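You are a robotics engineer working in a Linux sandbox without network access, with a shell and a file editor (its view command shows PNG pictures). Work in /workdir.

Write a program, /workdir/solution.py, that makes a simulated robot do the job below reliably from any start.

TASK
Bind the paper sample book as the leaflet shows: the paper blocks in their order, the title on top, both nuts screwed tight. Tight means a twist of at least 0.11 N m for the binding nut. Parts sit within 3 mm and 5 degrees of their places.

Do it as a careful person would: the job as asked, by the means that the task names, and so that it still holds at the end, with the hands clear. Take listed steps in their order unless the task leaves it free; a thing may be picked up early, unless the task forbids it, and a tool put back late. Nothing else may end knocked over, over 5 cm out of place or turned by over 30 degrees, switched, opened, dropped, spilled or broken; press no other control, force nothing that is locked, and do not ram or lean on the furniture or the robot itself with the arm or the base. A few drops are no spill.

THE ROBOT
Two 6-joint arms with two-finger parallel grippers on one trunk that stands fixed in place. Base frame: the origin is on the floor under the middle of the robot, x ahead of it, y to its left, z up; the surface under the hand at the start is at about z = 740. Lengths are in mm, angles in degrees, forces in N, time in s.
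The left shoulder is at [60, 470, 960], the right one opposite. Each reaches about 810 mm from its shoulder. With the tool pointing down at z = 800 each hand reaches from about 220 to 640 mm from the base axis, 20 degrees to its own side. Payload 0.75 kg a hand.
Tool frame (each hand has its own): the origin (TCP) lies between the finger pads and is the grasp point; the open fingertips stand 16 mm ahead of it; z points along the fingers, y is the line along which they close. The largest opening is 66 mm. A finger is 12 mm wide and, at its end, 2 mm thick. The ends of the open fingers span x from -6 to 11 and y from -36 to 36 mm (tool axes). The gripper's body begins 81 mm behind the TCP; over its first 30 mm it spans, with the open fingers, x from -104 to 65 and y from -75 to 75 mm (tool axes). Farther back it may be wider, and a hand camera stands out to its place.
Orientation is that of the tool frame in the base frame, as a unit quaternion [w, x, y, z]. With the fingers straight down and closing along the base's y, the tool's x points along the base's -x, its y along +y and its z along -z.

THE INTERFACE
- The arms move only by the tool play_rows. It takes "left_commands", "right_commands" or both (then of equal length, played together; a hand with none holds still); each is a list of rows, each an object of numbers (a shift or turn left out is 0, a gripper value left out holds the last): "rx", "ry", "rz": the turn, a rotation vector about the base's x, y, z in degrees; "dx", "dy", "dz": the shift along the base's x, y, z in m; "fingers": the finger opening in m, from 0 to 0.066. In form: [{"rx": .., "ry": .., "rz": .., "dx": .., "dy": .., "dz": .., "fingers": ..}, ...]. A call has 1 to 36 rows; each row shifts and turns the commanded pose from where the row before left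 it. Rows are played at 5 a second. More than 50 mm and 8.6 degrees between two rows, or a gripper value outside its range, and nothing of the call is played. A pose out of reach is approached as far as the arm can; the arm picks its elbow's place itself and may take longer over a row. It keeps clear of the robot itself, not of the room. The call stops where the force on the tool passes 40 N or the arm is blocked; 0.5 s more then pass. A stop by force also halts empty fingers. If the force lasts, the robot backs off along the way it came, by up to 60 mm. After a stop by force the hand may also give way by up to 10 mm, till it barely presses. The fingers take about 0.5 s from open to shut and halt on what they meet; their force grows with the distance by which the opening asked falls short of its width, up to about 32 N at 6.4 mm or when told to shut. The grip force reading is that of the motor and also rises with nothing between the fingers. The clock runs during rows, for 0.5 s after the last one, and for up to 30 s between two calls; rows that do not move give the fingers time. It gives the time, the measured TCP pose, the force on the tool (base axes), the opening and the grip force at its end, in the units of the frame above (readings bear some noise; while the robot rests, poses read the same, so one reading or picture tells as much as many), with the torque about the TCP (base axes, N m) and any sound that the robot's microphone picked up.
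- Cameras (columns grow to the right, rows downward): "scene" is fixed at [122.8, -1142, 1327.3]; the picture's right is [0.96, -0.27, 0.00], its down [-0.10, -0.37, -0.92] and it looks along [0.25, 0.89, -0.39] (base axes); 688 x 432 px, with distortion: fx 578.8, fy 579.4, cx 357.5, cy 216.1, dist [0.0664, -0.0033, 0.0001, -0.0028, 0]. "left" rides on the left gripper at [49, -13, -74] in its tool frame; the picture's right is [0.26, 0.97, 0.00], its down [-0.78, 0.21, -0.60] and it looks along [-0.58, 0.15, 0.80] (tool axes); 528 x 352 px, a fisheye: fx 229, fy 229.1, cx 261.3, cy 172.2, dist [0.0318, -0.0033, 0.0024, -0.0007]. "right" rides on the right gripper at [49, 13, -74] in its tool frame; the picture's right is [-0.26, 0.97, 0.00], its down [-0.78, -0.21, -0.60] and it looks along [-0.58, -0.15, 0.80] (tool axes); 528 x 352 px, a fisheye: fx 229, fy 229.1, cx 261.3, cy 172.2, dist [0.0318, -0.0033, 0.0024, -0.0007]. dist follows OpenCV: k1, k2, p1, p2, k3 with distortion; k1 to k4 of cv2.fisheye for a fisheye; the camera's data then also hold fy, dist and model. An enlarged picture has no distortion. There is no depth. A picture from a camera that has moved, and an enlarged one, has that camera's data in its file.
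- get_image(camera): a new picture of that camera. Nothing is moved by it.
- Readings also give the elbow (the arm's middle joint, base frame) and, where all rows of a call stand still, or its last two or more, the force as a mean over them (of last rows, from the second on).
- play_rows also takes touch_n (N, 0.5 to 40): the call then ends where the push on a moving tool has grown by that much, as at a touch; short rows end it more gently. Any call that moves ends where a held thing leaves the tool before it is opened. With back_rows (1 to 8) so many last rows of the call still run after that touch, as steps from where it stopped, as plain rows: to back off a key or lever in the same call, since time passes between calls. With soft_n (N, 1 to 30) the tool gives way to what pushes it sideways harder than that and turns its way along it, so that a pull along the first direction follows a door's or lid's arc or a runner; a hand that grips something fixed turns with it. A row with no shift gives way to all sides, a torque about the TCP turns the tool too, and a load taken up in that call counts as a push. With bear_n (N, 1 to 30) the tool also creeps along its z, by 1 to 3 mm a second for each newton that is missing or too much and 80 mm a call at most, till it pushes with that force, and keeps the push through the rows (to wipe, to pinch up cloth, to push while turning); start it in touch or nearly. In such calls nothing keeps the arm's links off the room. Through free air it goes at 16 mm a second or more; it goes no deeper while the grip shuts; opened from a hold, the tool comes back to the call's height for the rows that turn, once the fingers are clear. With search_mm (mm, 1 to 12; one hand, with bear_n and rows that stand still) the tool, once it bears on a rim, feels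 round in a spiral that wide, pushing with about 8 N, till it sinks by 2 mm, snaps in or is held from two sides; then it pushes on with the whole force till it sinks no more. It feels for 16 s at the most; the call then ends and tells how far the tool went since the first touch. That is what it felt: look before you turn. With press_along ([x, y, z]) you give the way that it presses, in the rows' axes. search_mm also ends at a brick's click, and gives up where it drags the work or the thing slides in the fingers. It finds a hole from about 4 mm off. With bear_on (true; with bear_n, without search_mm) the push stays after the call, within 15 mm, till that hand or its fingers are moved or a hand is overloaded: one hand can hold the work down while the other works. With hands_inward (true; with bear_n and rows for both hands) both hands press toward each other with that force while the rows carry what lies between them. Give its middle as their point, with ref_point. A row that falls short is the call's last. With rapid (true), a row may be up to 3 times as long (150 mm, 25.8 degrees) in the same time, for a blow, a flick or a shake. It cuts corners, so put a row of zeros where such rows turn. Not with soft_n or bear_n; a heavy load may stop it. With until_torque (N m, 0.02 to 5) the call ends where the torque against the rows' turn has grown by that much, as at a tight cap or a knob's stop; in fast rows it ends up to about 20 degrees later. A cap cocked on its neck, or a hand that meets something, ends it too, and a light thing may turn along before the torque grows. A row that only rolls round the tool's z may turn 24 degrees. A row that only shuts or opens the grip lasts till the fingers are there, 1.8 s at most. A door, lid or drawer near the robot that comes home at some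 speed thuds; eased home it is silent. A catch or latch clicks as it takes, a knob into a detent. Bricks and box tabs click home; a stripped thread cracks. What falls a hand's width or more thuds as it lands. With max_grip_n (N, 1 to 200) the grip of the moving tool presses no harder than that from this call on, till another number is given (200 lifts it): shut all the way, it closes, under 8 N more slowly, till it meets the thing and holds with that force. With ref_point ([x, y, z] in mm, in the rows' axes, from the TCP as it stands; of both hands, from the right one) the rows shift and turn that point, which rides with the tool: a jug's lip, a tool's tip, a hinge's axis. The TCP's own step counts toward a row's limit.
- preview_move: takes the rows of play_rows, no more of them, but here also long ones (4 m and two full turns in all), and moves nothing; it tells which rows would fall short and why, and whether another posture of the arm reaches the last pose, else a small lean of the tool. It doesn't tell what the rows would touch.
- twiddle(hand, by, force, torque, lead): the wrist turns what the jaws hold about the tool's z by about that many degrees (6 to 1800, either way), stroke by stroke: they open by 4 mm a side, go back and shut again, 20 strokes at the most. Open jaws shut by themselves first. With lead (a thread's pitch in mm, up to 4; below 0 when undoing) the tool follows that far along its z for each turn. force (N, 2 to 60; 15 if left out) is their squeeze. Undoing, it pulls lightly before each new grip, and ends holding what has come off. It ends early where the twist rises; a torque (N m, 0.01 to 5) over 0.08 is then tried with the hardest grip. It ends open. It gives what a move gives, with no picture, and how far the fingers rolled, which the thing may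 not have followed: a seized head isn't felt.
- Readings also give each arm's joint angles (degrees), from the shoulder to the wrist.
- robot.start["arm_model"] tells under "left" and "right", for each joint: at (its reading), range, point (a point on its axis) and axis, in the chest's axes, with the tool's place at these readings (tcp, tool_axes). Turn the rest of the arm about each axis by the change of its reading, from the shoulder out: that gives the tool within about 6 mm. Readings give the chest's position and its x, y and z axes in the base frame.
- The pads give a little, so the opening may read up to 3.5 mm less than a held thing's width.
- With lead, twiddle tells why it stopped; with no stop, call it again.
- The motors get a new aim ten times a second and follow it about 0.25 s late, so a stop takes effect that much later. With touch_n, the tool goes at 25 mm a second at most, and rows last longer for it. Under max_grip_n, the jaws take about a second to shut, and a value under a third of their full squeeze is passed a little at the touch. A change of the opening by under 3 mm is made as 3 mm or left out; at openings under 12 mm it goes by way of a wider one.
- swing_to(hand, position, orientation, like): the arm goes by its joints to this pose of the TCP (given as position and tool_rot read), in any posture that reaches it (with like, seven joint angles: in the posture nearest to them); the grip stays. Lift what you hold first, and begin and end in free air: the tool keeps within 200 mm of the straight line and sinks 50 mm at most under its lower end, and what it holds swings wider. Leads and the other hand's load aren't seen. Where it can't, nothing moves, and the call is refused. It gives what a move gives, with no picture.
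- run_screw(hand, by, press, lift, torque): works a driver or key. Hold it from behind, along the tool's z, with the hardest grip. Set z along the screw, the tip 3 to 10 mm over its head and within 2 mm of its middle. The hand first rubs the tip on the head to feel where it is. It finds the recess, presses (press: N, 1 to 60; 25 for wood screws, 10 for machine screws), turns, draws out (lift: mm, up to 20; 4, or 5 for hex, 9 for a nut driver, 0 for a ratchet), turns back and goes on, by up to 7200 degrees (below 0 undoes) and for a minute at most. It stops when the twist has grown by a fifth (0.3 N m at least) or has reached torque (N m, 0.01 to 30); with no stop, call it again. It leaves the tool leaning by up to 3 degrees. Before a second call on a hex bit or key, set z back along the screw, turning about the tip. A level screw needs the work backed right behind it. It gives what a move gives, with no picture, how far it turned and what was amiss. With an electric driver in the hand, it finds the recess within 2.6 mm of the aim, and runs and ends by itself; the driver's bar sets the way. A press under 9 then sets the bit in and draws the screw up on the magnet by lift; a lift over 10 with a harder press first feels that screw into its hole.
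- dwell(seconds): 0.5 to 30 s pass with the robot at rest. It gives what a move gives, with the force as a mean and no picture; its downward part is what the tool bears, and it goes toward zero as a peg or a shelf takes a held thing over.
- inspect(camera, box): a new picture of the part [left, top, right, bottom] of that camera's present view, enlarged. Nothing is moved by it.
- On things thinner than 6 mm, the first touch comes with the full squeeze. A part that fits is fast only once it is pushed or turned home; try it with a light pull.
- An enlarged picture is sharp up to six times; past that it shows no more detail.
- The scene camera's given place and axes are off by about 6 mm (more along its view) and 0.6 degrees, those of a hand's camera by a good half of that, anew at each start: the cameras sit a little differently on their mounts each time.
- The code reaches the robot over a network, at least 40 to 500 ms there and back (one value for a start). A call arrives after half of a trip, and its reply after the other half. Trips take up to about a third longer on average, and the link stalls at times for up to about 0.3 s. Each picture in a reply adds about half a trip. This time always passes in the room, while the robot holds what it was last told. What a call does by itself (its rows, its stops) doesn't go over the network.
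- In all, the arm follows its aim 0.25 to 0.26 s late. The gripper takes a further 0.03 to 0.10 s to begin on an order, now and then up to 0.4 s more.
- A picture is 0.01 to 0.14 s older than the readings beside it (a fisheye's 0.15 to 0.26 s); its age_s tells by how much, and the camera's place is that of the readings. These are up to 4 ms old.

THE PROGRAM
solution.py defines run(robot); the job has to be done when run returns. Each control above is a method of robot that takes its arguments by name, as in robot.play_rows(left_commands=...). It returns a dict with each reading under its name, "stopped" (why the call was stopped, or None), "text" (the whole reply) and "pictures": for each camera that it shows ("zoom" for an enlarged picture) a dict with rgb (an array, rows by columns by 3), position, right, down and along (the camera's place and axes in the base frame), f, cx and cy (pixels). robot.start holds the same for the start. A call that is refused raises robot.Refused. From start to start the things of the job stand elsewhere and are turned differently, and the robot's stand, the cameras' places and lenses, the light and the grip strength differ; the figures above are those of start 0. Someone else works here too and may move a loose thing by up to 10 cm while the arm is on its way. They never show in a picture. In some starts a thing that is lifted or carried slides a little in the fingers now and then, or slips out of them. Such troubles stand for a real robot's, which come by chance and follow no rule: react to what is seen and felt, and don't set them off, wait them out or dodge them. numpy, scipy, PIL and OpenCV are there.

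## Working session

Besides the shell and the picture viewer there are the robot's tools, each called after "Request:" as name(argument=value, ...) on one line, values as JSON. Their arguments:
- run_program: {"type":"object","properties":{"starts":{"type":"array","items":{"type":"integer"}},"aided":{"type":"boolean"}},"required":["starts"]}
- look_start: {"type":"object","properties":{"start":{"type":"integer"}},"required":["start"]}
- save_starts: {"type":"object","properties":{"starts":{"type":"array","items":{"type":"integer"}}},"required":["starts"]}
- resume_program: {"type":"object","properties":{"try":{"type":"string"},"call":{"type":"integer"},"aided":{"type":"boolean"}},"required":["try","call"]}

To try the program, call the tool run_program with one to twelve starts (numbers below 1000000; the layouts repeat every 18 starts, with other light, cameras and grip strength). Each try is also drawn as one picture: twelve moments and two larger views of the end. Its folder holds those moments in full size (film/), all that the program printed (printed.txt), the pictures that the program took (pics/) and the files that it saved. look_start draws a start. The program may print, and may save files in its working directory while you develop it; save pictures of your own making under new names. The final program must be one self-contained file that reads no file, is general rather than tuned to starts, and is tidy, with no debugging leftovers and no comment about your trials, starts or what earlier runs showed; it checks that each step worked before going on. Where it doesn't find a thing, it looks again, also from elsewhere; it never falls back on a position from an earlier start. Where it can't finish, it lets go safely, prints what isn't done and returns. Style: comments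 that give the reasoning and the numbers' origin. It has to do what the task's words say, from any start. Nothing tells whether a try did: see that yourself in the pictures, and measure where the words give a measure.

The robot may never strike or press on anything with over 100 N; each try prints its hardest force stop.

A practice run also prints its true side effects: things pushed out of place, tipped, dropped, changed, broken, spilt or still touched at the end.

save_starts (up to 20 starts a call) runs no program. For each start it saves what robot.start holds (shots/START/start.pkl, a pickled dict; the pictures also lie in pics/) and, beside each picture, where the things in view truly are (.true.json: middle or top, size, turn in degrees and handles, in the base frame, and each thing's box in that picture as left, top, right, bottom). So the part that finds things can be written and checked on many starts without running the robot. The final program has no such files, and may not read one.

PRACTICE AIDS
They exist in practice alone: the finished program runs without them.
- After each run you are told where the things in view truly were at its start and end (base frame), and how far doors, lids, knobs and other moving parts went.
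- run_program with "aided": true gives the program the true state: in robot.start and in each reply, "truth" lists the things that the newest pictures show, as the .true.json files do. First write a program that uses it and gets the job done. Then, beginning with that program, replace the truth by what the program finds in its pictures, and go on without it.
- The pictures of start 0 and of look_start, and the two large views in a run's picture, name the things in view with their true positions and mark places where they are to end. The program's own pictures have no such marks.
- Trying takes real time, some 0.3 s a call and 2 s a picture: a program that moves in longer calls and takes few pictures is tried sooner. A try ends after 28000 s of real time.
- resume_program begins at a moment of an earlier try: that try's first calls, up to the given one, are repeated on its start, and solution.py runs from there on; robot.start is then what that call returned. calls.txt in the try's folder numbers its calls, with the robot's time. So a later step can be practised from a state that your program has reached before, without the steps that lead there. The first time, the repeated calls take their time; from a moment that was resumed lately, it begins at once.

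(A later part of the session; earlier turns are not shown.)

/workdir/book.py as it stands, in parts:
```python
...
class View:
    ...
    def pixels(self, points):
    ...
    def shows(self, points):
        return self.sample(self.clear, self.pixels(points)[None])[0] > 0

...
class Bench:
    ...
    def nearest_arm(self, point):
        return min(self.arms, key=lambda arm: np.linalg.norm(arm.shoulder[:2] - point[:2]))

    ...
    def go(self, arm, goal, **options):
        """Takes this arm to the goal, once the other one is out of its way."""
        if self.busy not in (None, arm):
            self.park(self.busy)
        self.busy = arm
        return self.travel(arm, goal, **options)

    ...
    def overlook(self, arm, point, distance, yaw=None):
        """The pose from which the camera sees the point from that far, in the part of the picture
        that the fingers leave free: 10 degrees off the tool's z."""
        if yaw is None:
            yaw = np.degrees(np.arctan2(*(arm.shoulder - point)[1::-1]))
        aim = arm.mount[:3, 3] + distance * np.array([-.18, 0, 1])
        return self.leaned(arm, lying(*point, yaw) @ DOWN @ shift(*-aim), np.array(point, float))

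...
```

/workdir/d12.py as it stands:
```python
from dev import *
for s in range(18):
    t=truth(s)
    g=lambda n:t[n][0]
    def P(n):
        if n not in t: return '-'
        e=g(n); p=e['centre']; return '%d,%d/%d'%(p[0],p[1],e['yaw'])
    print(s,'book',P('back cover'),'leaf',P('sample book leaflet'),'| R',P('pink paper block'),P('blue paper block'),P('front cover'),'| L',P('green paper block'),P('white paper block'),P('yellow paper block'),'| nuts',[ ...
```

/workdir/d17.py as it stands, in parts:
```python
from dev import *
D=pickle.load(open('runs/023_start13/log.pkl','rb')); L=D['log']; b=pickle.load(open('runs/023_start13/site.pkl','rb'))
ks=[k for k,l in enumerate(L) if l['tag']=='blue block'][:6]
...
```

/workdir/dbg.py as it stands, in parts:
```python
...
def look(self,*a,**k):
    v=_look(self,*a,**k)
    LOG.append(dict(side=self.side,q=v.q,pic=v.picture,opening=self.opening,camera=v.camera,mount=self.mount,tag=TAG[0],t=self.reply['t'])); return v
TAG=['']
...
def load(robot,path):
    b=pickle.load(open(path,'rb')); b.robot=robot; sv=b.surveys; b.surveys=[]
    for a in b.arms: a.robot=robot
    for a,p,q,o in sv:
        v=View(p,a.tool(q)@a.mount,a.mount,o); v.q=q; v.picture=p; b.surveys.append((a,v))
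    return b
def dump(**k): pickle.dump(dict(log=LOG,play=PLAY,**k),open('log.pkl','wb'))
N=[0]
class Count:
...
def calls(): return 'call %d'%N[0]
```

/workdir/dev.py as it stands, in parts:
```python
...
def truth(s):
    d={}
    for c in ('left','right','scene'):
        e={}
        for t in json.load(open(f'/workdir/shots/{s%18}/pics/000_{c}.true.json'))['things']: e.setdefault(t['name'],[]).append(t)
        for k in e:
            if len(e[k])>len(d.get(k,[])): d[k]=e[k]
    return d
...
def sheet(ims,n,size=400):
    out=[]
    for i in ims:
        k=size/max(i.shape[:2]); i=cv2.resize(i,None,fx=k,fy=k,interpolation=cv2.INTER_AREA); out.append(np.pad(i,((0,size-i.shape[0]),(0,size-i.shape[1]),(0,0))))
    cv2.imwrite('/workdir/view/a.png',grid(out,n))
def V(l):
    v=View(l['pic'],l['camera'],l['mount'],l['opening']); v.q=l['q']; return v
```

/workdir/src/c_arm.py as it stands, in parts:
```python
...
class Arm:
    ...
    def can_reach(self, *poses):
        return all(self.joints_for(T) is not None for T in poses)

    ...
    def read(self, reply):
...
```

```bash
cd /workdir; cat src/f_bind.py; cat dev.py d13.py; python d12.py 2>/dev/null | head -40
```

```text
# ---------------------------------------------------------------- the layers

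BOOK_YAW = -90.     # as the layers lie, holes away from the robot
EASY_STRETCH = 545.  # beyond this the arm is so straight that its height wavers by millimetres


def pinch(lean=0.):
    """The tool's pose about the middle of the fingertips' edge, its wrist leaned toward -x."""
    return turn(y=-lean) @ DOWN @ shift(-PAD_X, 0, -TIP_Z)


def both_tips(fit):
    return fit.share > .85 and min(fit.matched[fit.outline[:, 0] * side > 0].sum() for side in (-1, 1)) >= 8


class Binder(Bench):
    """Threads the layers onto the posts."""

    def choose_site(self):
        """The free place on the table that both arms reach best. It lies between the loose parts,
        for there the table is sure to go on."""
        corners = np.vstack([carry(part.pose, part.corners())[:, :2] for part in self.layers])
        self.survey(self.busy, corners[:, 0].min() - 10, corners[:, 1].mean() / 2)
        cells = np.stack(np.meshgrid(np.arange(150., 700, 5), np.arange(-300., 300, 5), TABLE), -1)[:, :, 0]
        bare = [COLOUR[name] for name in ('table', 'shaded table', 'white', 'room')]
        free = np.any([np.isin(view.sample(view.colours, view.pixels(cells), cv2.INTER_NEAREST), bare)
                       for arm, view in self.surveys], 0)
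        free |= (abs(carry(inv(self.book.pose), cells)[..., :2]) < self.book.half + 25).all(2)
        free = ndimage.binary_closing(free, np.ones((2, 2)))
        hull = cv2.convexHull(corners.astype(np.float32))
        room = ndimage.binary_erosion(free, np.ones((33, 19)))      # the book, and some 18 mm all round
        places = [p for p in cells[room] if cv2.pointPolygonTest(hull, p[:2].tolist(), False) > 0]
        if not places:
            raise Trouble('there is no room for the book between the boards')
        best = min(places, key=lambda p: max(np.linalg.norm(p - arm.shoulder) for arm in self.arms))
        self.site = lying(*best, BOOK_YAW)

    def locate(self, thing, arm):
        """Measures the thing from where the hand is; if it has gone, looks for it and returns False."""
        before, level = thing.pose, 1 if thing is self.book else 12
        if not self.sight(arm, thing, level):
            self.find(thing, len(self.surveys), level)
            return False
        return (abs(difference(thing.pose, before)) < (20, 20, 8, 5, 5, 10)).all()

    def plan_carry(self, site):
        """A grip on a post, and the way along which it brings the book nearest to the site."""
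        start = self.book.pose
        swing = wrap(yaw_of(site) - yaw_of(start))
        for share, lean in product((1, .5, 0), (0, 12, 24, 36)):
            count = int(abs(share * swing) // 30) + 2
            way = [lying(*start[:2, 3] + t * (site - start)[:2, 3], TABLE + 30, yaw_of(start) + t * share * swing)
                   for t in np.linspace(0, 1, count)]
            plans = []
            for arm, hole, yaw in product(self.arms, HOLES, range(0, 360, 30)):
                grip = shift(*hole, POST_TOP - 24) @ turn(z=yaw) @ pinch(lean)
                stretch = max(arm.stretch(T @ grip) for T in way)
                if stretch < REACH - 15:
                    joints = [arm.joints_for(T @ grip) for T in (start, shift(z=50) @ start, *way)]
                    if all(q is not None for q in joints) and abs(np.diff(joints, axis=0)).max() < 90:
                        plans.append((stretch + abs(np.array(joints)[:, 5]).max() / 2, arm, grip, way))
            if plans:
                return min(plans, key=lambda plan: plan[0])[1:]
        raise Trouble('the back cover is out of reach')

    def place_book(self):
        """Brings the back cover to the site, for neither arm reaches far past the middle."""
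        book, site = self.book, self.site
        for _ in range(10):
            if (abs(difference(site, book.pose)[[0, 1, 5]]) < (30, 30, 10)).all():
                return
            arm = self.plan_carry(site)[0]
            self.go(arm, self.overlook(arm, carry(book.pose, (0, 0, 20)), 220))
            if not self.locate(book, arm):
                continue
            planned, grip, way = self.plan_carry(site)
            if planned is not arm:
                continue
            self.go(arm, shift(z=45) @ book.pose @ grip)
            arm.fingers(36)
            arm.move(shift(z=20) @ book.pose @ grip, 10)
            arm.move(book.pose @ grip, 10)
            try:
                if arm.close_on(book, 2 * POST_RADIUS):
                    for T in way:
                        arm.move(T @ inv(arm.held), 20)
                    self.set_down(arm, lying(*way[-1][:2, 3], TABLE, yaw_of(way[-1])))
            except Slipped:
                pass
            self.withdraw(arm, 36, 50)
            self.go(arm, self.overlook(arm, carry(book.pose, (0, 0, 20)), 220))
            self.locate(book, arm)
        raise Trouble('the back cover cannot be brought within reach of both arms')

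    @staticmethod
    def set_down(arm, place):
        """Lowers the load onto its place; the command goes a little farther, to be sure it rests."""
        arm.move(shift(z=10) @ place @ inv(arm.held), 8)
        arm.move(shift(z=-3) @ place @ inv(arm.held), 5)
        arm.load.pose = place

    def withdraw(self, arm, opening, height):
        arm.let_go(opening)
        arm.move(self.leaned(arm, shift(z=height) @ arm.tool()), 15)
        if opening < OPEN:
            arm.fingers(OPEN)

    def plan_grip(self, part):
        """The arm, and its pose in the part's frame: across the part's width, the camera toward the
        other arm. To spare reach the hand leans toward its own side, and if need be toward the robot."""
        sink = max(.5, 6.5 - part.thickness)     # how far the fingertips stand below the part's underside
        over_posts = shift(z=POST_TOP) @ self.book.pose
        for arm in sorted(self.arms, key=lambda arm: np.linalg.norm(arm.shoulder - part.pose[:3, 3])):
            for lean, along, roll in [(lean, 0, 0) for lean in range(0, 26, 5)] + [(25, 15, 0), (25, 15, 3), (28, 30, 5)]:
                grip = shift(z=-sink) @ turn(x=roll) @ turn(z=90 - 90 * arm.sign) @ shift(x=-along) @ pinch(lean)
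                easy = arm.stretch(over_posts @ grip) < EASY_STRETCH or lean >= 25
                if (easy and arm.stretch(part.pose @ grip) < REACH - 8
                        and arm.can_reach(over_posts @ grip, part.pose @ grip, shift(z=45) @ part.pose @ grip)):
                    return arm, grip
        raise Trouble(f'the {part.name} is out of reach')

    def pick(self, part):
        for _ in range(6):
            arm, grip = self.plan_grip(part)
            self.go(arm, shift(z=45) @ part.pose @ grip)
            if not self.locate(part, arm) or not arm.can_reach(part.pose @ grip):
                continue
            for height in (28, 14, 0):
                arm.move(shift(z=height) @ part.pose @ grip, 8)
            print('  pick miss', difference(part.pose @ grip, arm.tool()))
            if arm.close_on(part, 2 * part.half[1]):
                return arm
            self.withdraw(arm, OPEN, 45)
        raise Trouble(f'the {part.name} cannot be picked up')

    def measure_load(self, arm, view):
        """Finds how the part lies in the fingers now."""
        part, expected = arm.load, arm.tool() @ arm.held
        for slides in ([(0, 0)], product((0, -12, 12), (0, -12, 12))):
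            fit = max((Fit(view, expected @ shift(x=x) @ turn(y=pitch), part.outline, (6, 3, 4, 5, 8, 3), 4)
                       for x, pitch in slides), key=lambda fit: fit.matched.sum())
            if fit.share > .8:
                print('  held change', to_vector(inv(expected) @ fit.pose), 'share %.2f' % fit.share)
                arm.held = inv(arm.tool()) @ fit.pose
                view.hide(fit.pose, part.corners() * 1.03)
                return
        raise Trouble(f'the {part.name} cannot be made out in the hand')

    def aim_at_posts(self, arm):
        """Holds the part beside the posts' tips, so that one picture shows both. Tells whether it did."""
        book, part = self.book, arm.load
        self.go(arm, book.pose @ shift(26 * arm.sign, -18.5, POST_TOP + 13) @ inv(arm.held), height=POST_TOP + TABLE + 12)
        view = arm.look(np.vstack([carry(arm.tool() @ arm.held, part.corners() * 1.1), carry(book.pose, book.corners())]),
                        at_load=True)
        self.measure_load(arm, view)
        for x, y in product((0, -7, 7), repeat=2):      # a try that failed may have pushed the book
            rough = Fit(view, book.pose @ shift(x, y), book.outline, (5, 5, 2, .5, .5, 4), 4)
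            fit = Fit(view, rough.pose, book.tips, (2, 2, 2, .3, .3, 2), 1.5)
            print('  tips', to_vector(inv(book.pose) @ fit.pose), 'share %.2f %.2f vis %.2f' % (rough.share, fit.share, fit.visible.mean()))
            if both_tips(fit):
                book.pose = fit.pose
                return True

    def thread(self, arm):
        """Threads the part in the hand onto the posts and down to the stack. Tells whether it has."""
        arm.move(self.leaned(arm, shift(z=20) @ arm.tool()), 8)
        for _ in range(8):
            if not self.aim_at_posts(arm):
                break
            gate = self.book.pose @ shift(z=POST_TOP)
            arm.move(shift(z=7) @ gate @ inv(arm.held), 10)
            depth = arm.lower(gate, arm.held, .6, POST_TOP - self.book.top - .5)
            print('  lower %.1f short' % (POST_TOP - self.book.top - depth), ' '.join('%.0f/%.1f' % t[:2] for t in arm.trace), 'push %.1f F %.1f' % arm.trace[-1][2:])
            if depth > 5:       # more than the fingers and the arm give when it rests on the tips
                arm.load.pose = arm.tool() @ arm.held
                return True
            arm.move(shift(z=14) @ arm.tool(), 8)

    def check_book(self, arm):
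        """Each arm has its own small errors, so it measures the book for itself."""
        for _ in range(4):
            if self.book.seen_by is arm:
                return
            self.go(arm, self.overlook(arm, carry(self.book.pose, (0, 0, 20)), 200, BOOK_YAW + 90 - 90 * arm.sign))
            if not self.locate(self.book, arm):
                self.book.seen_by = None
            self.place_book()
        raise Trouble('the book cannot be measured')

    def gap_below(self, arm, part):
        """How far above the stack the part is, if both posts go through it; else None."""
        book = self.book
        if np.linalg.norm(part.pose[:2, 3] - book.pose[:2, 3]) > 40:
            return None
        part.floor, part.pose = TABLE + book.top, book.pose @ shift(z=book.top)
        self.go(arm, self.overlook(arm, carry(part.pose, (0, 0, 10)), 190, yaw_of(book.pose) + 90 - 90 * arm.sign))
        layer = self.sight(arm, part, 12)
        if not layer:
            return None
        T = part.pose @ turn(z=180 * (abs(wrap(yaw_of(part.pose) - yaw_of(book.pose))) > 90))
        x, y, z = carry(T, (*HOLES.mean(0), 0))
        posts = Fit(layer.view, lying(x, y, book.pose[2, 3], yaw_of(T)) @ shift(*-HOLES.mean(0)),
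                    lambda eye: book.tips(eye, min(POST_TOP - 5, z - TABLE + part.thickness)), (1, 1, 3, .3, .3, 1), 2)
        gaps = carry(inv(posts.pose) @ T, np.c_[HOLES, (0, 0)])[:, 2] - book.top
        print('  gaps', gaps, 'shares %.2f %.2f' % (layer.share, posts.share), to_vector(posts.pose), 'tilt %.1f' % tilt_of(T))
        if both_tips(posts):
            book.pose, book.seen_by = posts.pose, arm
            return gaps.max()

    def press_down(self, arm, part):
        """A layer let go of too high jams on the posts; a push between its holes frees it."""
        spot = self.book.pose @ shift(*HOLES.mean(0), self.book.top + part.thickness) @ turn(z=90 - 90 * arm.sign)
        tips = pinch(next(lean for lean in range(0, 31, 5) if lean == 30 or arm.stretch(spot @ pinch(lean)) < EASY_STRETCH))
        self.go(arm, shift(z=POST_TOP - self.book.top + 10) @ spot @ tips)
        arm.fingers(0)
        arm.move(shift(z=-4) @ spot @ tips, 5)
        arm.move(shift(z=POST_TOP - self.book.top + 10) @ spot @ tips, 15)
        arm.fingers(OPEN)

    def add_layer(self, part):
        book = self.book
        for _ in range(8):
            self.check_book(self.plan_grip(part)[0])
            arm = self.pick(part)
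            try:
                if not self.thread(arm):        # back to where it lay, to have a free view of the book
                    book.seen_by = None
                    self.go(arm, shift(z=25) @ part.pose @ inv(arm.held))
                    self.set_down(arm, part.pose)
            except Slipped as slip:
                print(' ', slip)
            self.withdraw(arm, OPEN, max(20, TRAVEL - arm.tool()[2, 3] + TIP_Z))
            for _ in range(4):
                gap = self.gap_below(arm, part)
                if gap is None:
                    break
                if gap < 2:
                    return book.add(part)
                self.press_down(arm, part)
            else:
                break
            part.floor = RISER
            self.find(part, len(self.surveys), 12)
        raise Trouble(f'the {part.name} is not down on the stack')
import pickle,json,sys,time
sys.path.insert(0,'/workdir')
from plot import grid,plot
from book import *
np.set_printoptions(precision=2,suppress=True,linewidth=200)
class Fake:
    def __init__(s,st): s.start=st
def truth(s):
    d={}
    for c in ('left','right','scene'):
        e={}
        for t in json.load(open(f'/workdir/shots/{s%18}/pics/000_{c}.true.json'))['things']: e.setdefault(t['name'],[]).append(t)
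        for k in e:
            if len(e[k])>len(d.get(k,[])): d[k]=e[k]
    return d
def view_of(a,l):
    v=View(l['pic'],a.tool(l['q'])@a.mount,a.mount,l['opening']); v.q=l['q']; return v
def draw(v,pts=(),k=1,cols=((0,0,255),(0,255,0),(255,0,0)),mask=False):
    im=v.rgb[:,:,::-1].copy()
    if mask: im[v.clear==0]=im[v.clear==0]//2+np.uint8([60,0,0])
    im=cv2.resize(im,None,fx=k,fy=k,interpolation=cv2.INTER_CUBIC)
    for P,c in zip(pts,cols):
        if len(P):
            for u in v.pixels(P):
                if abs(u).max()<5000: cv2.circle(im,tuple(int(x) for x in (u+.5)*k),1,c,-1)
    return im
def drawfit(f,k=1):
    P=carry(f.pose,f.outline[:,:3]); return draw(f.view,[P[~f.matched&f.visible],P[f.matched],P[~f.visible]],k)
def sheet(ims,n,size=400):
    out=[]
    for i in ims:
        k=size/max(i.shape[:2]); i=cv2.resize(i,None,fx=k,fy=k,interpolation=cv2.INTER_AREA); out.append(np.pad(i,((0,size-i.shape[0]),(0,size-i.shape[1]),(0,0))))
    cv2.imwrite('/workdir/view/a.png',grid(out,n))
def V(l):
    v=View(l['pic'],l['camera'],l['mount'],l['opening']); v.q=l['q']; return v
from dev import *
import glob
run=sys.argv[1]; D=pickle.load(open(run+'/log.pkl','rb')); L=D['log']
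a,b=int(sys.argv[2]),int(sys.argv[3])
print(len(L))
ims=[]
for k in list(range(len(L)))[a:b if b else None]:
    l=L[k]; im=draw(V(l),mask=True); cv2.putText(im,f"{k} {l['side']} {l['tag']}",(5,20),0,.7,(0,0,255),2); ims.append(im)
sheet(ims,int(sys.argv[4]) if len(sys.argv)>4 else 4,int(sys.argv[5]) if len(sys.argv)>5 else 360)
0 book 468,54/-54 leaf 705,33/-79 | R 304,-280/-91 399,-279/-91 494,-278/-93 | L 313,316/-91 408,315/-91 503,313/-94 | nuts [(466, 183, 753), (505, -172, 753)]
1 book 487,40/-125 leaf - | R 387,-240/-90 482,-239/-90 577,-238/-92 | L 401,361/-92 496,358/-92 591,355/-95 | nuts [(463, 214, 750), (594, -119, 753)]
2 book 536,10/166 leaf - | R 395,-274/-95 489,-280/-95 584,-287/-97 | L 398,357/-98 492,344/-98 586,332/-101 | nuts [(363, 219, 750), (563, -153, 753)]
3 book 473,32/-122 leaf 700,-61/-92 | R 294,-258/-96 389,-266/-96 483,-274/-98 | L 297,345/-81 391,361/-81 484,376/-84 | nuts [(528, 284, 753), (344, -175, 753)]
4 book 412,30/-102 leaf 701,-46/-82 | R 304,-281/-90 399,-279/-90 494,-277/-92 | L 305,299/-84 399,309/-84 494,320/-87 | nuts [(479, 193, 753), (330, -154, 753)]
5 book 599,-39/-14 leaf - | R 445,-305/-91 540,-305/-91 635,-306/-93 | L 443,304/-94 538,299/-93 633,293/-97 | nuts [(469, 399, 753), (442, -191, 753)]
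6 book 402,112/-82 leaf 658,120/-88 | R 285,-248/-95 380,-255/-95 475,-261/-97 | L 289,402/-85 384,411/-85 478,420/-88 | nuts [(284, 279, 753), (397, -115, 750)]
7 book 472,18/-60 leaf - | R 347,-270/-90 442,-268/-89 537,-266/-92 | L 347,361/-91 442,361/-90 537,361/-93 | nuts [(416, 233, 753), (419, -367, 753)]
8 book 522,68/104 leaf - | R 345,-198/-95 440,-204/-94 535,-210/-97 | L 356,339/-89 451,341/-89 546,343/-92 | nuts [(298, 319, 753), (530, -80, 753)]
9 book 487,67/46 leaf - | R 354,-211/-91 449,-211/-91 544,-210/-93 | L 365,365/-91 460,365/-90 555,365/-93 | nuts [(293, 288, 749), (329, -102, 753)]
10 book 500,70/-154 leaf - | R 391,-298/-94 486,-303/-94 581,-308/-96 | L 397,321/-95 491,313/-95 586,305/-98 | nuts [(416, 177, 749), (502, -162, 749)]
11 book 544,170/121 leaf - | R 452,-217/-86 547,-208/-86 642,-199/-88 | L 432,447/-91 527,446/-90 622,446/-94 | nuts [(638, 325, 753), (544, -91, 753)]
12 book 423,13/-50 leaf - | R 299,-313/-95 394,-319/-95 489,-326/-97 | L 310,309/-91 405,309/-90 500,309/-93 | nuts [(332, 406, 753), (491, -196, 753)]
13 book 489,122/100 leaf 741,166/-99 | R 361,-173/-90 456,-171/-90 551,-169/-92 | L 359,436/-92 454,434/-92 549,431/-95 | nuts [(535, 270, 745), (302, -223, 753)]
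14 book 492,26/167 leaf - | R 351,-226/-89 446,-223/-89 541,-219/-91 | L 353,363/-88 448,367/-88 543,371/-91 | nuts [(364, 267, 753), (374, -316, 753)]
15 book 568,21/85 leaf - | R 406,-240/-92 501,-242/-92 596,-244/-94 | L 380,333/-89 475,336/-88 570,339/-91 | nuts [(467, 238, 753), (632, -147, 753)]
16 book 531,120/-124 leaf - | R 402,-244/-95 497,-251/-95 592,-259/-97 | L 406,387/-93 501,383/-93 596,379/-96 | nuts [(581, 470, 753), (459, -151, 753)]
17 book 485,138/123 leaf 764,48/-89 | R 403,-183/-94 498,-187/-93 593,-191/-96 | L 409,401/-91 504,401/-90 599,400/-94 | nuts [(338, 411, 750), (565, -92, 753)]
```

```bash
cd /workdir; ls runs/023_start1 runs/023_start1/film; tail -30 runs/023_start1/printed.txt; python - <<'E'
import json
for t in json.load(open('/workdir/shots/1/pics/000_left.true.json'))['things']: print(t)
E
```

```text
runs/023_start1:
blue.pkl
cal.pkl
calls.txt
film
film.png
front.pkl
green.pkl
log.pkl
pics
pink.pkl
printed.txt
site.pkl
solution.py
white.pkl
yellow.pkl

runs/023_start1/film:
00_0s.png
01_29s.png
02_53s.png
03_88s.png
04_120s.png
05_158s.png
06_209s.png
07_266s.png
08_330s.png
09_407s.png
10_506s.png
11_599s.png
  gaps [ 0.45 -0.29] shares 0.91 0.99 [372.29   3.25 743.06   0.01  -0.08 -90.88] tilt 0.6
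 done call 244
yellow block
  pick miss [ 1.37  0.03  2.19 -0.25 -0.23 -0.15]
  held change [ 0.61 -1.23  1.26 -0.86 -0.12 -0.05] share 0.99
  tips [ 0.22 -0.63 -0.66  0.08 -0.08 -0.1 ] share 0.91 0.98 vis 0.75
  lower 4.9 short 5/2.5 5/0.4 4/1.5 4/1.4 4/1.3 4/0.2 4/0.2 2/0.4 0/0.5 -2/0.8 -5/1.1 -10/2.0 -14/2.1 -16/0.3 -19/0.7 -24/2.1 -29/2.8 -31/1.8 -32/0.2 -32/0.4 -32/0.3 push 9.2 F 10.5
  gaps [1.23 0.35] shares 0.93 0.93 [373.77   3.65 744.22   0.03   0.02 -91.37] tilt 0.6
 done call 280
pink block
  pick miss [-0.59 -0.55 -0.02 -0.14  0.45 -0.14]
  held change [-0.14 -0.17 -0.19  0.31 -0.05  0.01] share 1.00
  tips [ 0.14  0.34 -0.94  0.1  -0.03  0.11] share 0.94 0.94 vis 0.73
  lower 0.7 short 4/3.7 5/0.9 5/1.1 5/0.9 5/0.5 5/0.9 5/0.8 4/0.7 4/0.6 4/0.6 4/0.6 4/0.6 4/0.3 3/0.1 2/1.2 0/0.4 -1/1.5 -4/2.1 -5/2.7 -8/1.4 -15/2.4 -18/2.9 -20/1.4 -25/2.0 -28/1.5 -28/0.7 -29/0.6 push 8.1 F 9.2
  gaps [-1.43 -1.59] shares 0.95 0.91 [362.11  -3.54 741.31   0.05   0.02 -92.93] tilt 0.2
 done call 325
white block
  pick miss [0.39 1.32 0.44 0.38 0.17 0.06]
  held change [ 0.42 -0.62 -3.92  0.25  0.28 -0.26] share 1.00
  tips [-0.15 -0.94 -1.12  0.06  0.   -0.22] share 0.91 0.97 vis 0.91
  lower 0.4 short 6/3.2 6/0.7 6/0.3 7/1.0 6/1.0 6/0.9 5/0.1 5/0.1 2/0.2 1/0.2 -1/0.8 -5/0.8 -9/1.1 -13/0.4 -13/1.0 -16/1.1 -16/1.2 -21/0.5 push 4.6 F 9.7
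  gaps [1.84 1.16] shares 0.97 0.91 [372.7    2.21 741.86  -0.01  -0.02 -92.25] tilt 0.5
 done call 362
front cover
  pick miss [-0.95 -0.11 -0.97  0.08  0.02  0.14]
  held change [-1.16  1.25  1.1   2.53  0.23 -0.18] share 0.98
  tips [ 0.38  0.31 -0.82 -0.06  0.06  0.02] share 0.91 0.95 vis 0.42
  lower 0.2 short 4/1.7 5/0.9 5/0.8 5/0.2 5/0.3 5/0.3 1/0.6 1/0.7 -1/0.4 -5/1.4 -9/1.3 -12/0.5 -13/0.2 push 4.1 F 6.5
  gaps [0.01 0.54] shares 0.96 1.00 [362.51  -4.5  739.38   0.04  -0.04 -92.76] tilt 0.4
 done call 400
{'name': 'back cover', 'centre': [487.0, 40.0, 768.0], 'size': [127.0, 60.0, 56.0], 'yaw': -125.0, 'tilt': 0, 'foot_top_z': [740.0, 796.0], 'box': [149, 96, 231, 180]}
{'name': 'blue paper block', 'centre': [482.0, -239.0, 760.0], 'size': [125.0, 58.0, 8.0], 'yaw': -90.0, 'tilt': 0, 'foot_top_z': [756.0, 764.0], 'box': [18, 84, 83, 143]}
{'name': 'green paper block', 'centre': [401.0, 361.0, 760.0], 'size': [125.0, 58.0, 8.0], 'yaw': -92.0, 'tilt': 0, 'foot_top_z': [756.0, 764.0], 'box': [350, 114, 422, 164]}
{'name': 'yellow paper block', 'centre': [591.0, 355.0, 760.0], 'size': [125.0, 58.0, 8.0], 'yaw': -95.0, 'tilt': 0, 'foot_top_z': [756.0, 764.0], 'box': [306, 196, 330, 222]}
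{'name': 'pink paper block', 'centre': [387.0, -240.0, 760.0], 'size': [125.0, 58.0, 8.0], 'yaw': -90.0, 'tilt': 0, 'foot_top_z': [756.0, 764.0], 'box': [0, 21, 83, 106]}
{'name': 'white paper block', 'centre': [496.0, 358.0, 760.0], 'size': [125.0, 58.0, 8.0], 'yaw': -92.0, 'tilt': 0, 'foot_top_z': [756.0, 764.0], 'box': [341, 161, 394, 193]}
{'name': 'front cover', 'centre': [577.0, -238.0, 757.0], 'size': [127.0, 60.0, 3.0], 'yaw': -92.0, 'tilt': 0, 'foot_top_z': [756.0, 759.0], 'box': [36, 134, 84, 159]}
{'name': 'binding nut', 'centre': [463.0, 214.0, 750.0], 'size': [20.0, 20.0, 10.0], 'yaw': 179.0, 'tilt': 90, 'foot_top_z': [737.0, 763.0], 'box': [292, 141, 302, 155]}
{'name': 'binding nut', 'centre': [594.0, -119.0, 753.0], 'size': [20.0, 20.0, 10.0], 'yaw': 71.0, 'tilt': 0, 'foot_top_z': [748.0, 758.0]}
{'name': 'cover board', 'centre': [472.0, -229.0, 748.0], 'size': [250.0, 300.0, 16.0], 'yaw': -89.0, 'tilt': 0, 'foot_top_z': [740.0, 756.0], 'box': [-8, -24, 145, 158]}
{'name': 'paper board', 'centre': [485.0, 348.0, 748.0], 'size': [250.0, 300.0, 16.0], 'yaw': -92.0, 'tilt': 0, 'foot_top_z': [740.0, 756.0], 'box': [271, 72, 443, 229]}
```

View /workdir/start0/pics/000_scene.png

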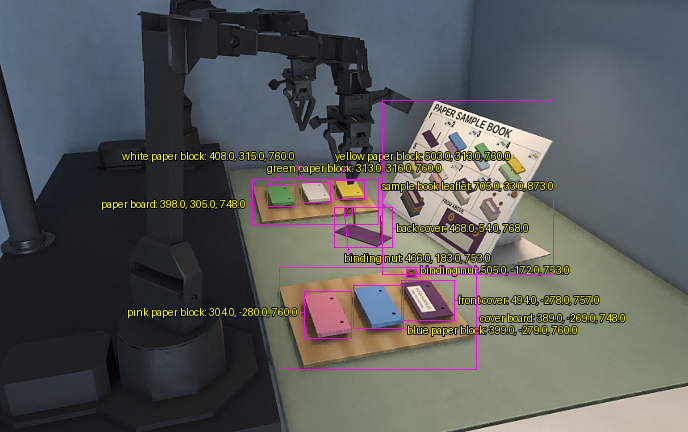

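```bash
cd /workdir; cat > /tmp/n.py <<'E'
import sys; sys.path.insert(0,'/workdir')
from dev import *
for s in range(18):
    T=truth(s)
    print(s,[(n['centre'],n['yaw'],n['tilt'],n['foot_top_z']) for n in T['binding nut']], [(k[:5],T[k][0]['centre'][:2],T[k][0]['yaw']) for k in T if 'board' in k])
E
OMP_NUM_THREADS=1 timeout 100 python /tmp/n.py; ls runs/023_start1/pics | head -50; ls runs
```

```text
0 [([466.0, 183.0, 753.0], 15.0, 0, [748.0, 758.0]), ([505.0, -172.0, 753.0], 172.0, 0, [748.0, 758.0])] [('cover', [389.0, -269.0], -90.0), ('paper', [398.0, 305.0], -91.0)]
1 [([463.0, 214.0, 750.0], 179.0, 90, [737.0, 763.0]), ([594.0, -119.0, 753.0], 71.0, 0, [748.0, 758.0])] [('cover', [472.0, -229.0], -89.0), ('paper', [485.0, 348.0], -92.0)]
2 [([363.0, 219.0, 750.0], 0.0, 41, [738.0, 761.0]), ([563.0, -153.0, 753.0], -33.0, 0, [748.0, 758.0])] [('cover', [480.0, -270.0], -94.0)]
3 [([528.0, 284.0, 753.0], 88.0, 0, [748.0, 758.0]), ([344.0, -175.0, 753.0], -98.0, 0, [748.0, 758.0])] [('cover', [379.0, -255.0], -95.0), ('paper', [382.0, 349.0], -81.0)]
4 [([479.0, 193.0, 753.0], 4.0, 0, [748.0, 758.0]), ([330.0, -154.0, 753.0], 28.0, 0, [748.0, 758.0])] [('cover', [389.0, -269.0], -89.0), ('paper', [390.0, 298.0], -84.0)]
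5 [([469.0, 399.0, 753.0], -100.0, 0, [748.0, 758.0]), ([442.0, -191.0, 753.0], -158.0, 0, [748.0, 758.0])] [('cover', [530.0, -295.0], -90.0), ('paper', [528.0, 289.0], -93.0)]
6 [([284.0, 279.0, 753.0], 177.0, 0, [748.0, 758.0]), ([397.0, -115.0, 750.0], -171.0, 40, [738.0, 761.0])] [('cover', [371.0, -244.0], -94.0), ('paper', [375.0, 400.0], -84.0)]
7 [([416.0, 233.0, 753.0], 147.0, 0, [748.0, 758.0]), ([419.0, -367.0, 753.0], -123.0, 0, [748.0, 758.0])] [('cover', [432.0, -258.0], -89.0)]
8 [([298.0, 319.0, 753.0], 136.0, 0, [748.0, 758.0]), ([530.0, -80.0, 753.0], -46.0, 0, [748.0, 758.0])] [('cover', [431.0, -193.0], -94.0), ('paper', [441.0, 331.0], -89.0)]
9 [([293.0, 288.0, 749.0], 155.0, 36, [738.0, 761.0]), ([329.0, -102.0, 753.0], 162.0, 0, [748.0, 758.0])] [('cover', [439.0, -201.0], -90.0), ('paper', [450.0, 355.0], -90.0)]
10 [([416.0, 177.0, 749.0], 106.0, 36, [738.0, 761.0]), ([502.0, -162.0, 749.0], -54.0, 38, [737.0, 762.0])] [('cover', [476.0, -292.0], -93.0), ('paper', [481.0, 304.0], -95.0)]
11 [([638.0, 325.0, 753.0], -2.0, 0, [748.0, 758.0]), ([544.0, -91.0, 753.0], 151.0, 0, [748.0, 758.0])] [('paper', [517.0, 436.0], -90.0), ('cover', [536.0, -199.0], -85.0)]
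12 [([332.0, 406.0, 753.0], 110.0, 0, [748.0, 758.0]), ([491.0, -196.0, 753.0], 131.0, 0, [748.0, 758.0])] [('cover', [385.0, -309.0], -94.0), ('paper', [394.0, 299.0], -90.0)]
13 [([535.0, 270.0, 745.0], -55.0, 0, [740.0, 750.0]), ([302.0, -223.0, 753.0], 16.0, 0, [748.0, 758.0])] [('paper', [444.0, 424.0], -92.0), ('cover', [445.0, -161.0], -89.0)]
14 [([364.0, 267.0, 753.0], 15.0, 0, [748.0, 758.0]), ([374.0, -316.0, 753.0], 171.0, 0, [748.0, 758.0])] [('cover', [435.0, -213.0], -88.0)]
15 [([467.0, 238.0, 753.0], -166.0, 0, [748.0, 758.0]), ([632.0, -147.0, 753.0], -57.0, 0, [748.0, 758.0])] [('cover', [491.0, -232.0], -91.0), ('paper', [465.0, 326.0], -88.0)]
16 [([581.0, 470.0, 753.0], 82.0, 0, [748.0, 758.0]), ([459.0, -151.0, 753.0], 139.0, 0, [748.0, 758.0])] [('paper', [490.0, 373.0], -92.0), ('cover', [488.0, -241.0], -94.0)]
17 [([338.0, 411.0, 750.0], -170.0, 44, [738.0, 761.0]), ([565.0, -92.0, 753.0], 25.0, 0, [748.0, 758.0])] [('paper', [493.0, 391.0], -90.0), ('cover', [489.0, -177.0], -93.0)]
000_left.json
000_left.png
000_right.json
000_right.png
000_scene.json
000_scene.png
007_left.json
007_left.png
010_left.json
010_left.png
012_left.json
012_left.png
014_left.json
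014_left.png
017_left.json
017_left.png
019_left.json
019_left.png
022_left.json
022_left.png
024_left.json
024_left.png
027_left.json
027_left.png
030_left.json
030_left.png
034_right.json
034_right.png
036_right.json
036_right.png
038_right.json
038_right.png
042_zoom.json
042_zoom.png
043_zoom.json
043_zoom.png
044_zoom.json
044_zoom.png
047_zoom.json
047_zoom.png
050_zoom.json
050_zoom.png
051_zoom.json
051_zoom.png
052_zoom.json
052_zoom.png
054_zoom.json
054_zoom.png
055_zoom.json
055_zoom.png
002_start6
003_start0
004_start4
005_start4
006_start12
006_start4
007_start12
007_start4
008_start4
009_start1
009_start11
009_start13
009_start9
010_start11
010_start4
011_start11
011_start4
012_start4
013_start4
014_start4
015_start4
016_start4
017_start4
018_start4
019_start4
020_start4
021_start4
022_start4
023_start1
023_start11
023_start13
023_start5
```

```bash
cd /workdir; cat > /tmp/n2.py <<'E'
import sys; sys.path.insert(0,'/workdir')
from dev import *
ims=[]
for run,s in (('runs/023_start1',1),('runs/023_start13',13),('runs/009_start9',9)):
    try: L=pickle.load(open(run+'/log.pkl','rb'))['log']
    except Exception as e: print(e); continue
    for n in truth(s)['binding nut']:
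        c=np.array(n['centre']); best=[]
        for k,l in enumerate(L):
            if 'camera' not in l: continue
            v=V(l)
            if v.shows(c[None])[0]:
                sc=v.focal[0]/np.linalg.norm(c-v.eye); best.append((sc,k))
        best.sort(reverse=True)
        for sc,k in best[:3]:
            v=V(L[k]); u=v.pixels(c); r=int(45*sc)
            im=np.pad(v.rgb[:,:,::-1],((r,r),(r,r),(0,0)))[int(u[1]):int(u[1])+2*r,int(u[0]):int(u[0])+2*r].copy()
            im=cv2.resize(im,(300,300),interpolation=cv2.INTER_CUBIC); cv2.putText(im,f'{s} {k} {sc:.1f}',(5,20),0,.6,(0,0,255),2); ims.append(im)
sheet(ims,6,260)
E
OMP_NUM_THREADS=1 timeout 200 python /tmp/n2.py
```

```text
(no output)
```

View /workdir/view/a.png

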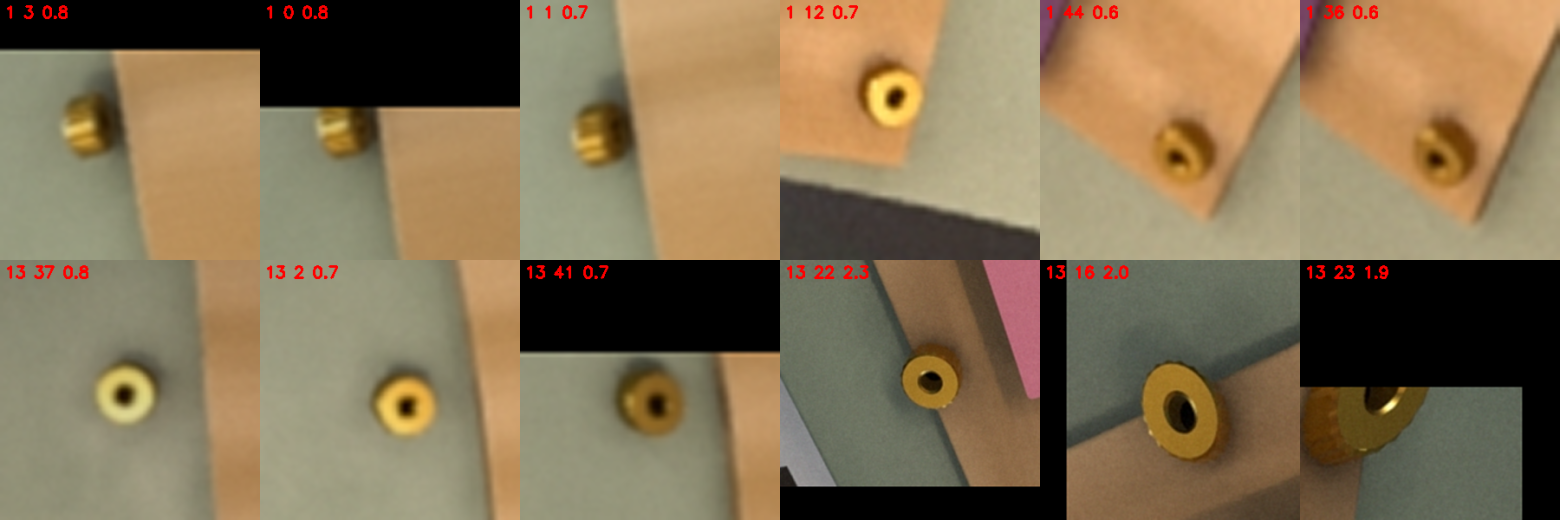

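```bash
cd /workdir
cp solution.py drv_layers.py
cat > solution.py <<'E'
import sys,traceback; sys.path.insert(0,'/workdir')
from dbg import *
def run(robot):
  try:
    robot=Count(robot); N[0]=400
    b=load(robot,'/workdir/runs/023_start1/front.pkl')
    for a in b.arms: a.read(robot.start)
    for p in (np.array([594,-119,753.]),np.array([463,214,750.])):
        a=b.nearest_arm(p)
        for d,yaw in ((200,None),(140,None),(140,90*a.sign),(140,180)):
            g=b.overlook(a,p,d,yaw)
            if not a.can_reach(g): print('no',d,yaw); continue
            b.go(a,g)
            TAG[0]='nut'; a.look(); a.look(p+30*np.array(list(product((-1,1),repeat=3)))*(1,1,.3),0)
    print(calls())
  except Exception: traceback.print_exc(file=sys.stdout)
  finally: dump()
E
```

```text
(no output)
```

Request:
resume_program(try="023_start1", call=400)

```text
start 1: the program ran to its end; ended at 652 s after 37 calls; force stops 0; side effects: none; picture: runs/024_start1/film.png
truly, at the start (base frame, mm): back cover middle [487.0, 40.0, 768.0], turned -125.0 degrees; blue paper block middle [482.0, -239.0, 760.0], turned -90.0 degrees; green paper block middle [401.0, 361.0, 760.0], turned -92.0 degrees; yellow paper block middle [591.0, 355.0, 760.0], turned -95.0 degrees; pink paper block middle [387.0, -240.0, 760.0], turned -90.0 degrees; white paper block middle [496.0, 358.0, 760.0], turned -92.0 degrees; front cover middle [577.0, -238.0, 757.0], turned -92.0 degrees; binding nut middle [463.0, 214.0, 750.0], turned 179.0 degrees; binding nut middle [594.0, -119.0, 753.0], turned 71.0 degrees; cover board middle [472.0, -229.0, 748.0], turned -89.0 degrees; paper board middle [485.0, 348.0, 748.0], turned -92.0 degrees
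truly, at the end (base frame, mm): back cover middle [358.0, -10.0, 768.0], turned -93.0 degrees; blue paper block middle [358.0, -10.0, 747.0], turned -93.0 degrees; green paper block middle [358.0, -9.0, 755.0], turned -93.0 degrees; yellow paper block middle [358.0, -9.0, 763.0], turned -93.0 degrees; pink paper block middle [359.0, -9.0, 771.0], turned -93.0 degrees; white paper block middle [358.0, -9.0, 779.0], turned -93.0 degrees; front cover middle [359.0, -10.0, 784.0], turned -93.0 degrees; binding nut middle [463.0, 214.0, 750.0], turned 179.0 degrees; binding nut middle [594.0, -119.0, 753.0], turned 71.0 degrees; paper board middle [485.0, 348.0, 748.0], turned -92.0 degrees; sample book leaflet middle [808.0, 101.0, 873.0], turned -94.0 degrees; cover board middle [472.0, -229.0, 748.0], turned -89.0 degrees
call 437
```

```bash
cd /workdir; cat > /tmp/n3.py <<'E'
import sys; sys.path.insert(0,'/workdir')
from dev import *
L=pickle.load(open(sys.argv[1]+'/log.pkl','rb'))['log']
sheet([l['pic']['rgb'][:,:,::-1] for l in L if l['pic'].get('model')!='fisheye'],4,400)
print([l['pic']['rgb'].shape for l in L])
E
OMP_NUM_THREADS=1 timeout 200 python /tmp/n3.py runs/024_start1
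```

```text
[(352, 528, 3), (528, 528, 3), (352, 528, 3), (528, 528, 3), (352, 528, 3), (528, 528, 3), (352, 528, 3), (528, 528, 3), (352, 528, 3), (528, 528, 3), (352, 528, 3), (528, 528, 3), (352, 528, 3), (528, 528, 3), (352, 528, 3), (528, 528, 3)]
```

View /workdir/view/a.png

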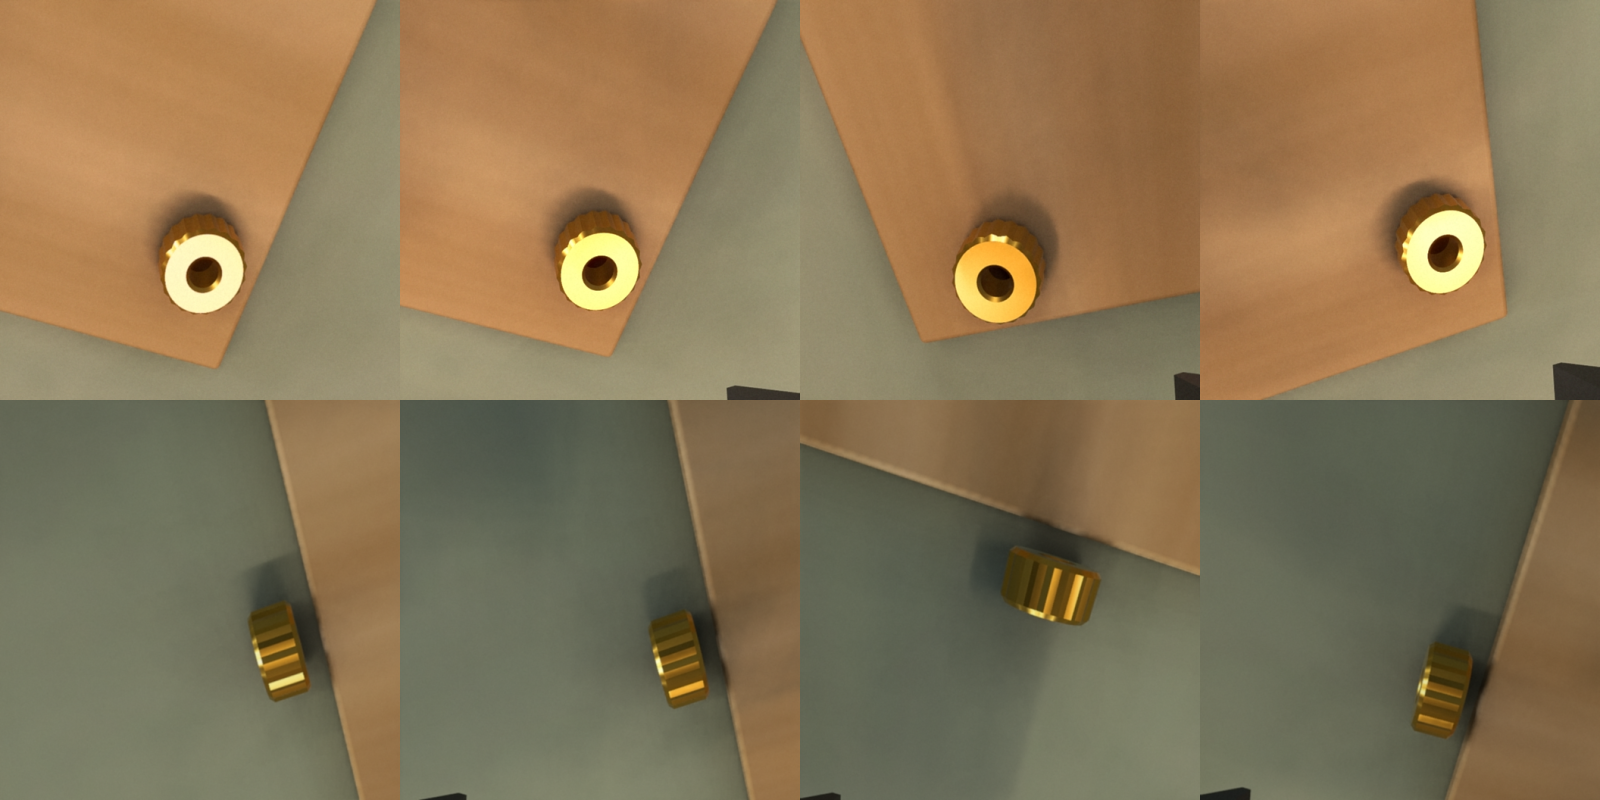

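```bash
cd /workdir; cat > /tmp/n4.py <<'E'
import sys; sys.path.insert(0,'/workdir')
from dev import *
L=[l for l in pickle.load(open('runs/024_start1/log.pkl','rb'))['log'] if l['pic'].get('model')!='fisheye']
ims=[]
for k,(u,v) in ((2,(198,272)),(3,(242,245)),(5,(278,260)),(6,(250,187))):
    im=L[k]['pic']['rgb'][:,:,::-1]; u=int(u*1.32); v=int(v*1.32)
    ims.append(cv2.resize(im[v-90:v+90,u-90:u+90],(720,720),interpolation=cv2.INTER_CUBIC)); print(L[k]['pic']['f'],V(L[k]).eye)
sheet(ims,2,720)
E
OMP_NUM_THREADS=1 timeout 200 python /tmp/n4.py
```

```text
784.1 [ 561.45 -166.54  883.19]
725.1 [ 543.21 -136.64  883.93]
712.8 [443.24 226.45 890.32]
737.9 [462.49 238.33 889.24]
```

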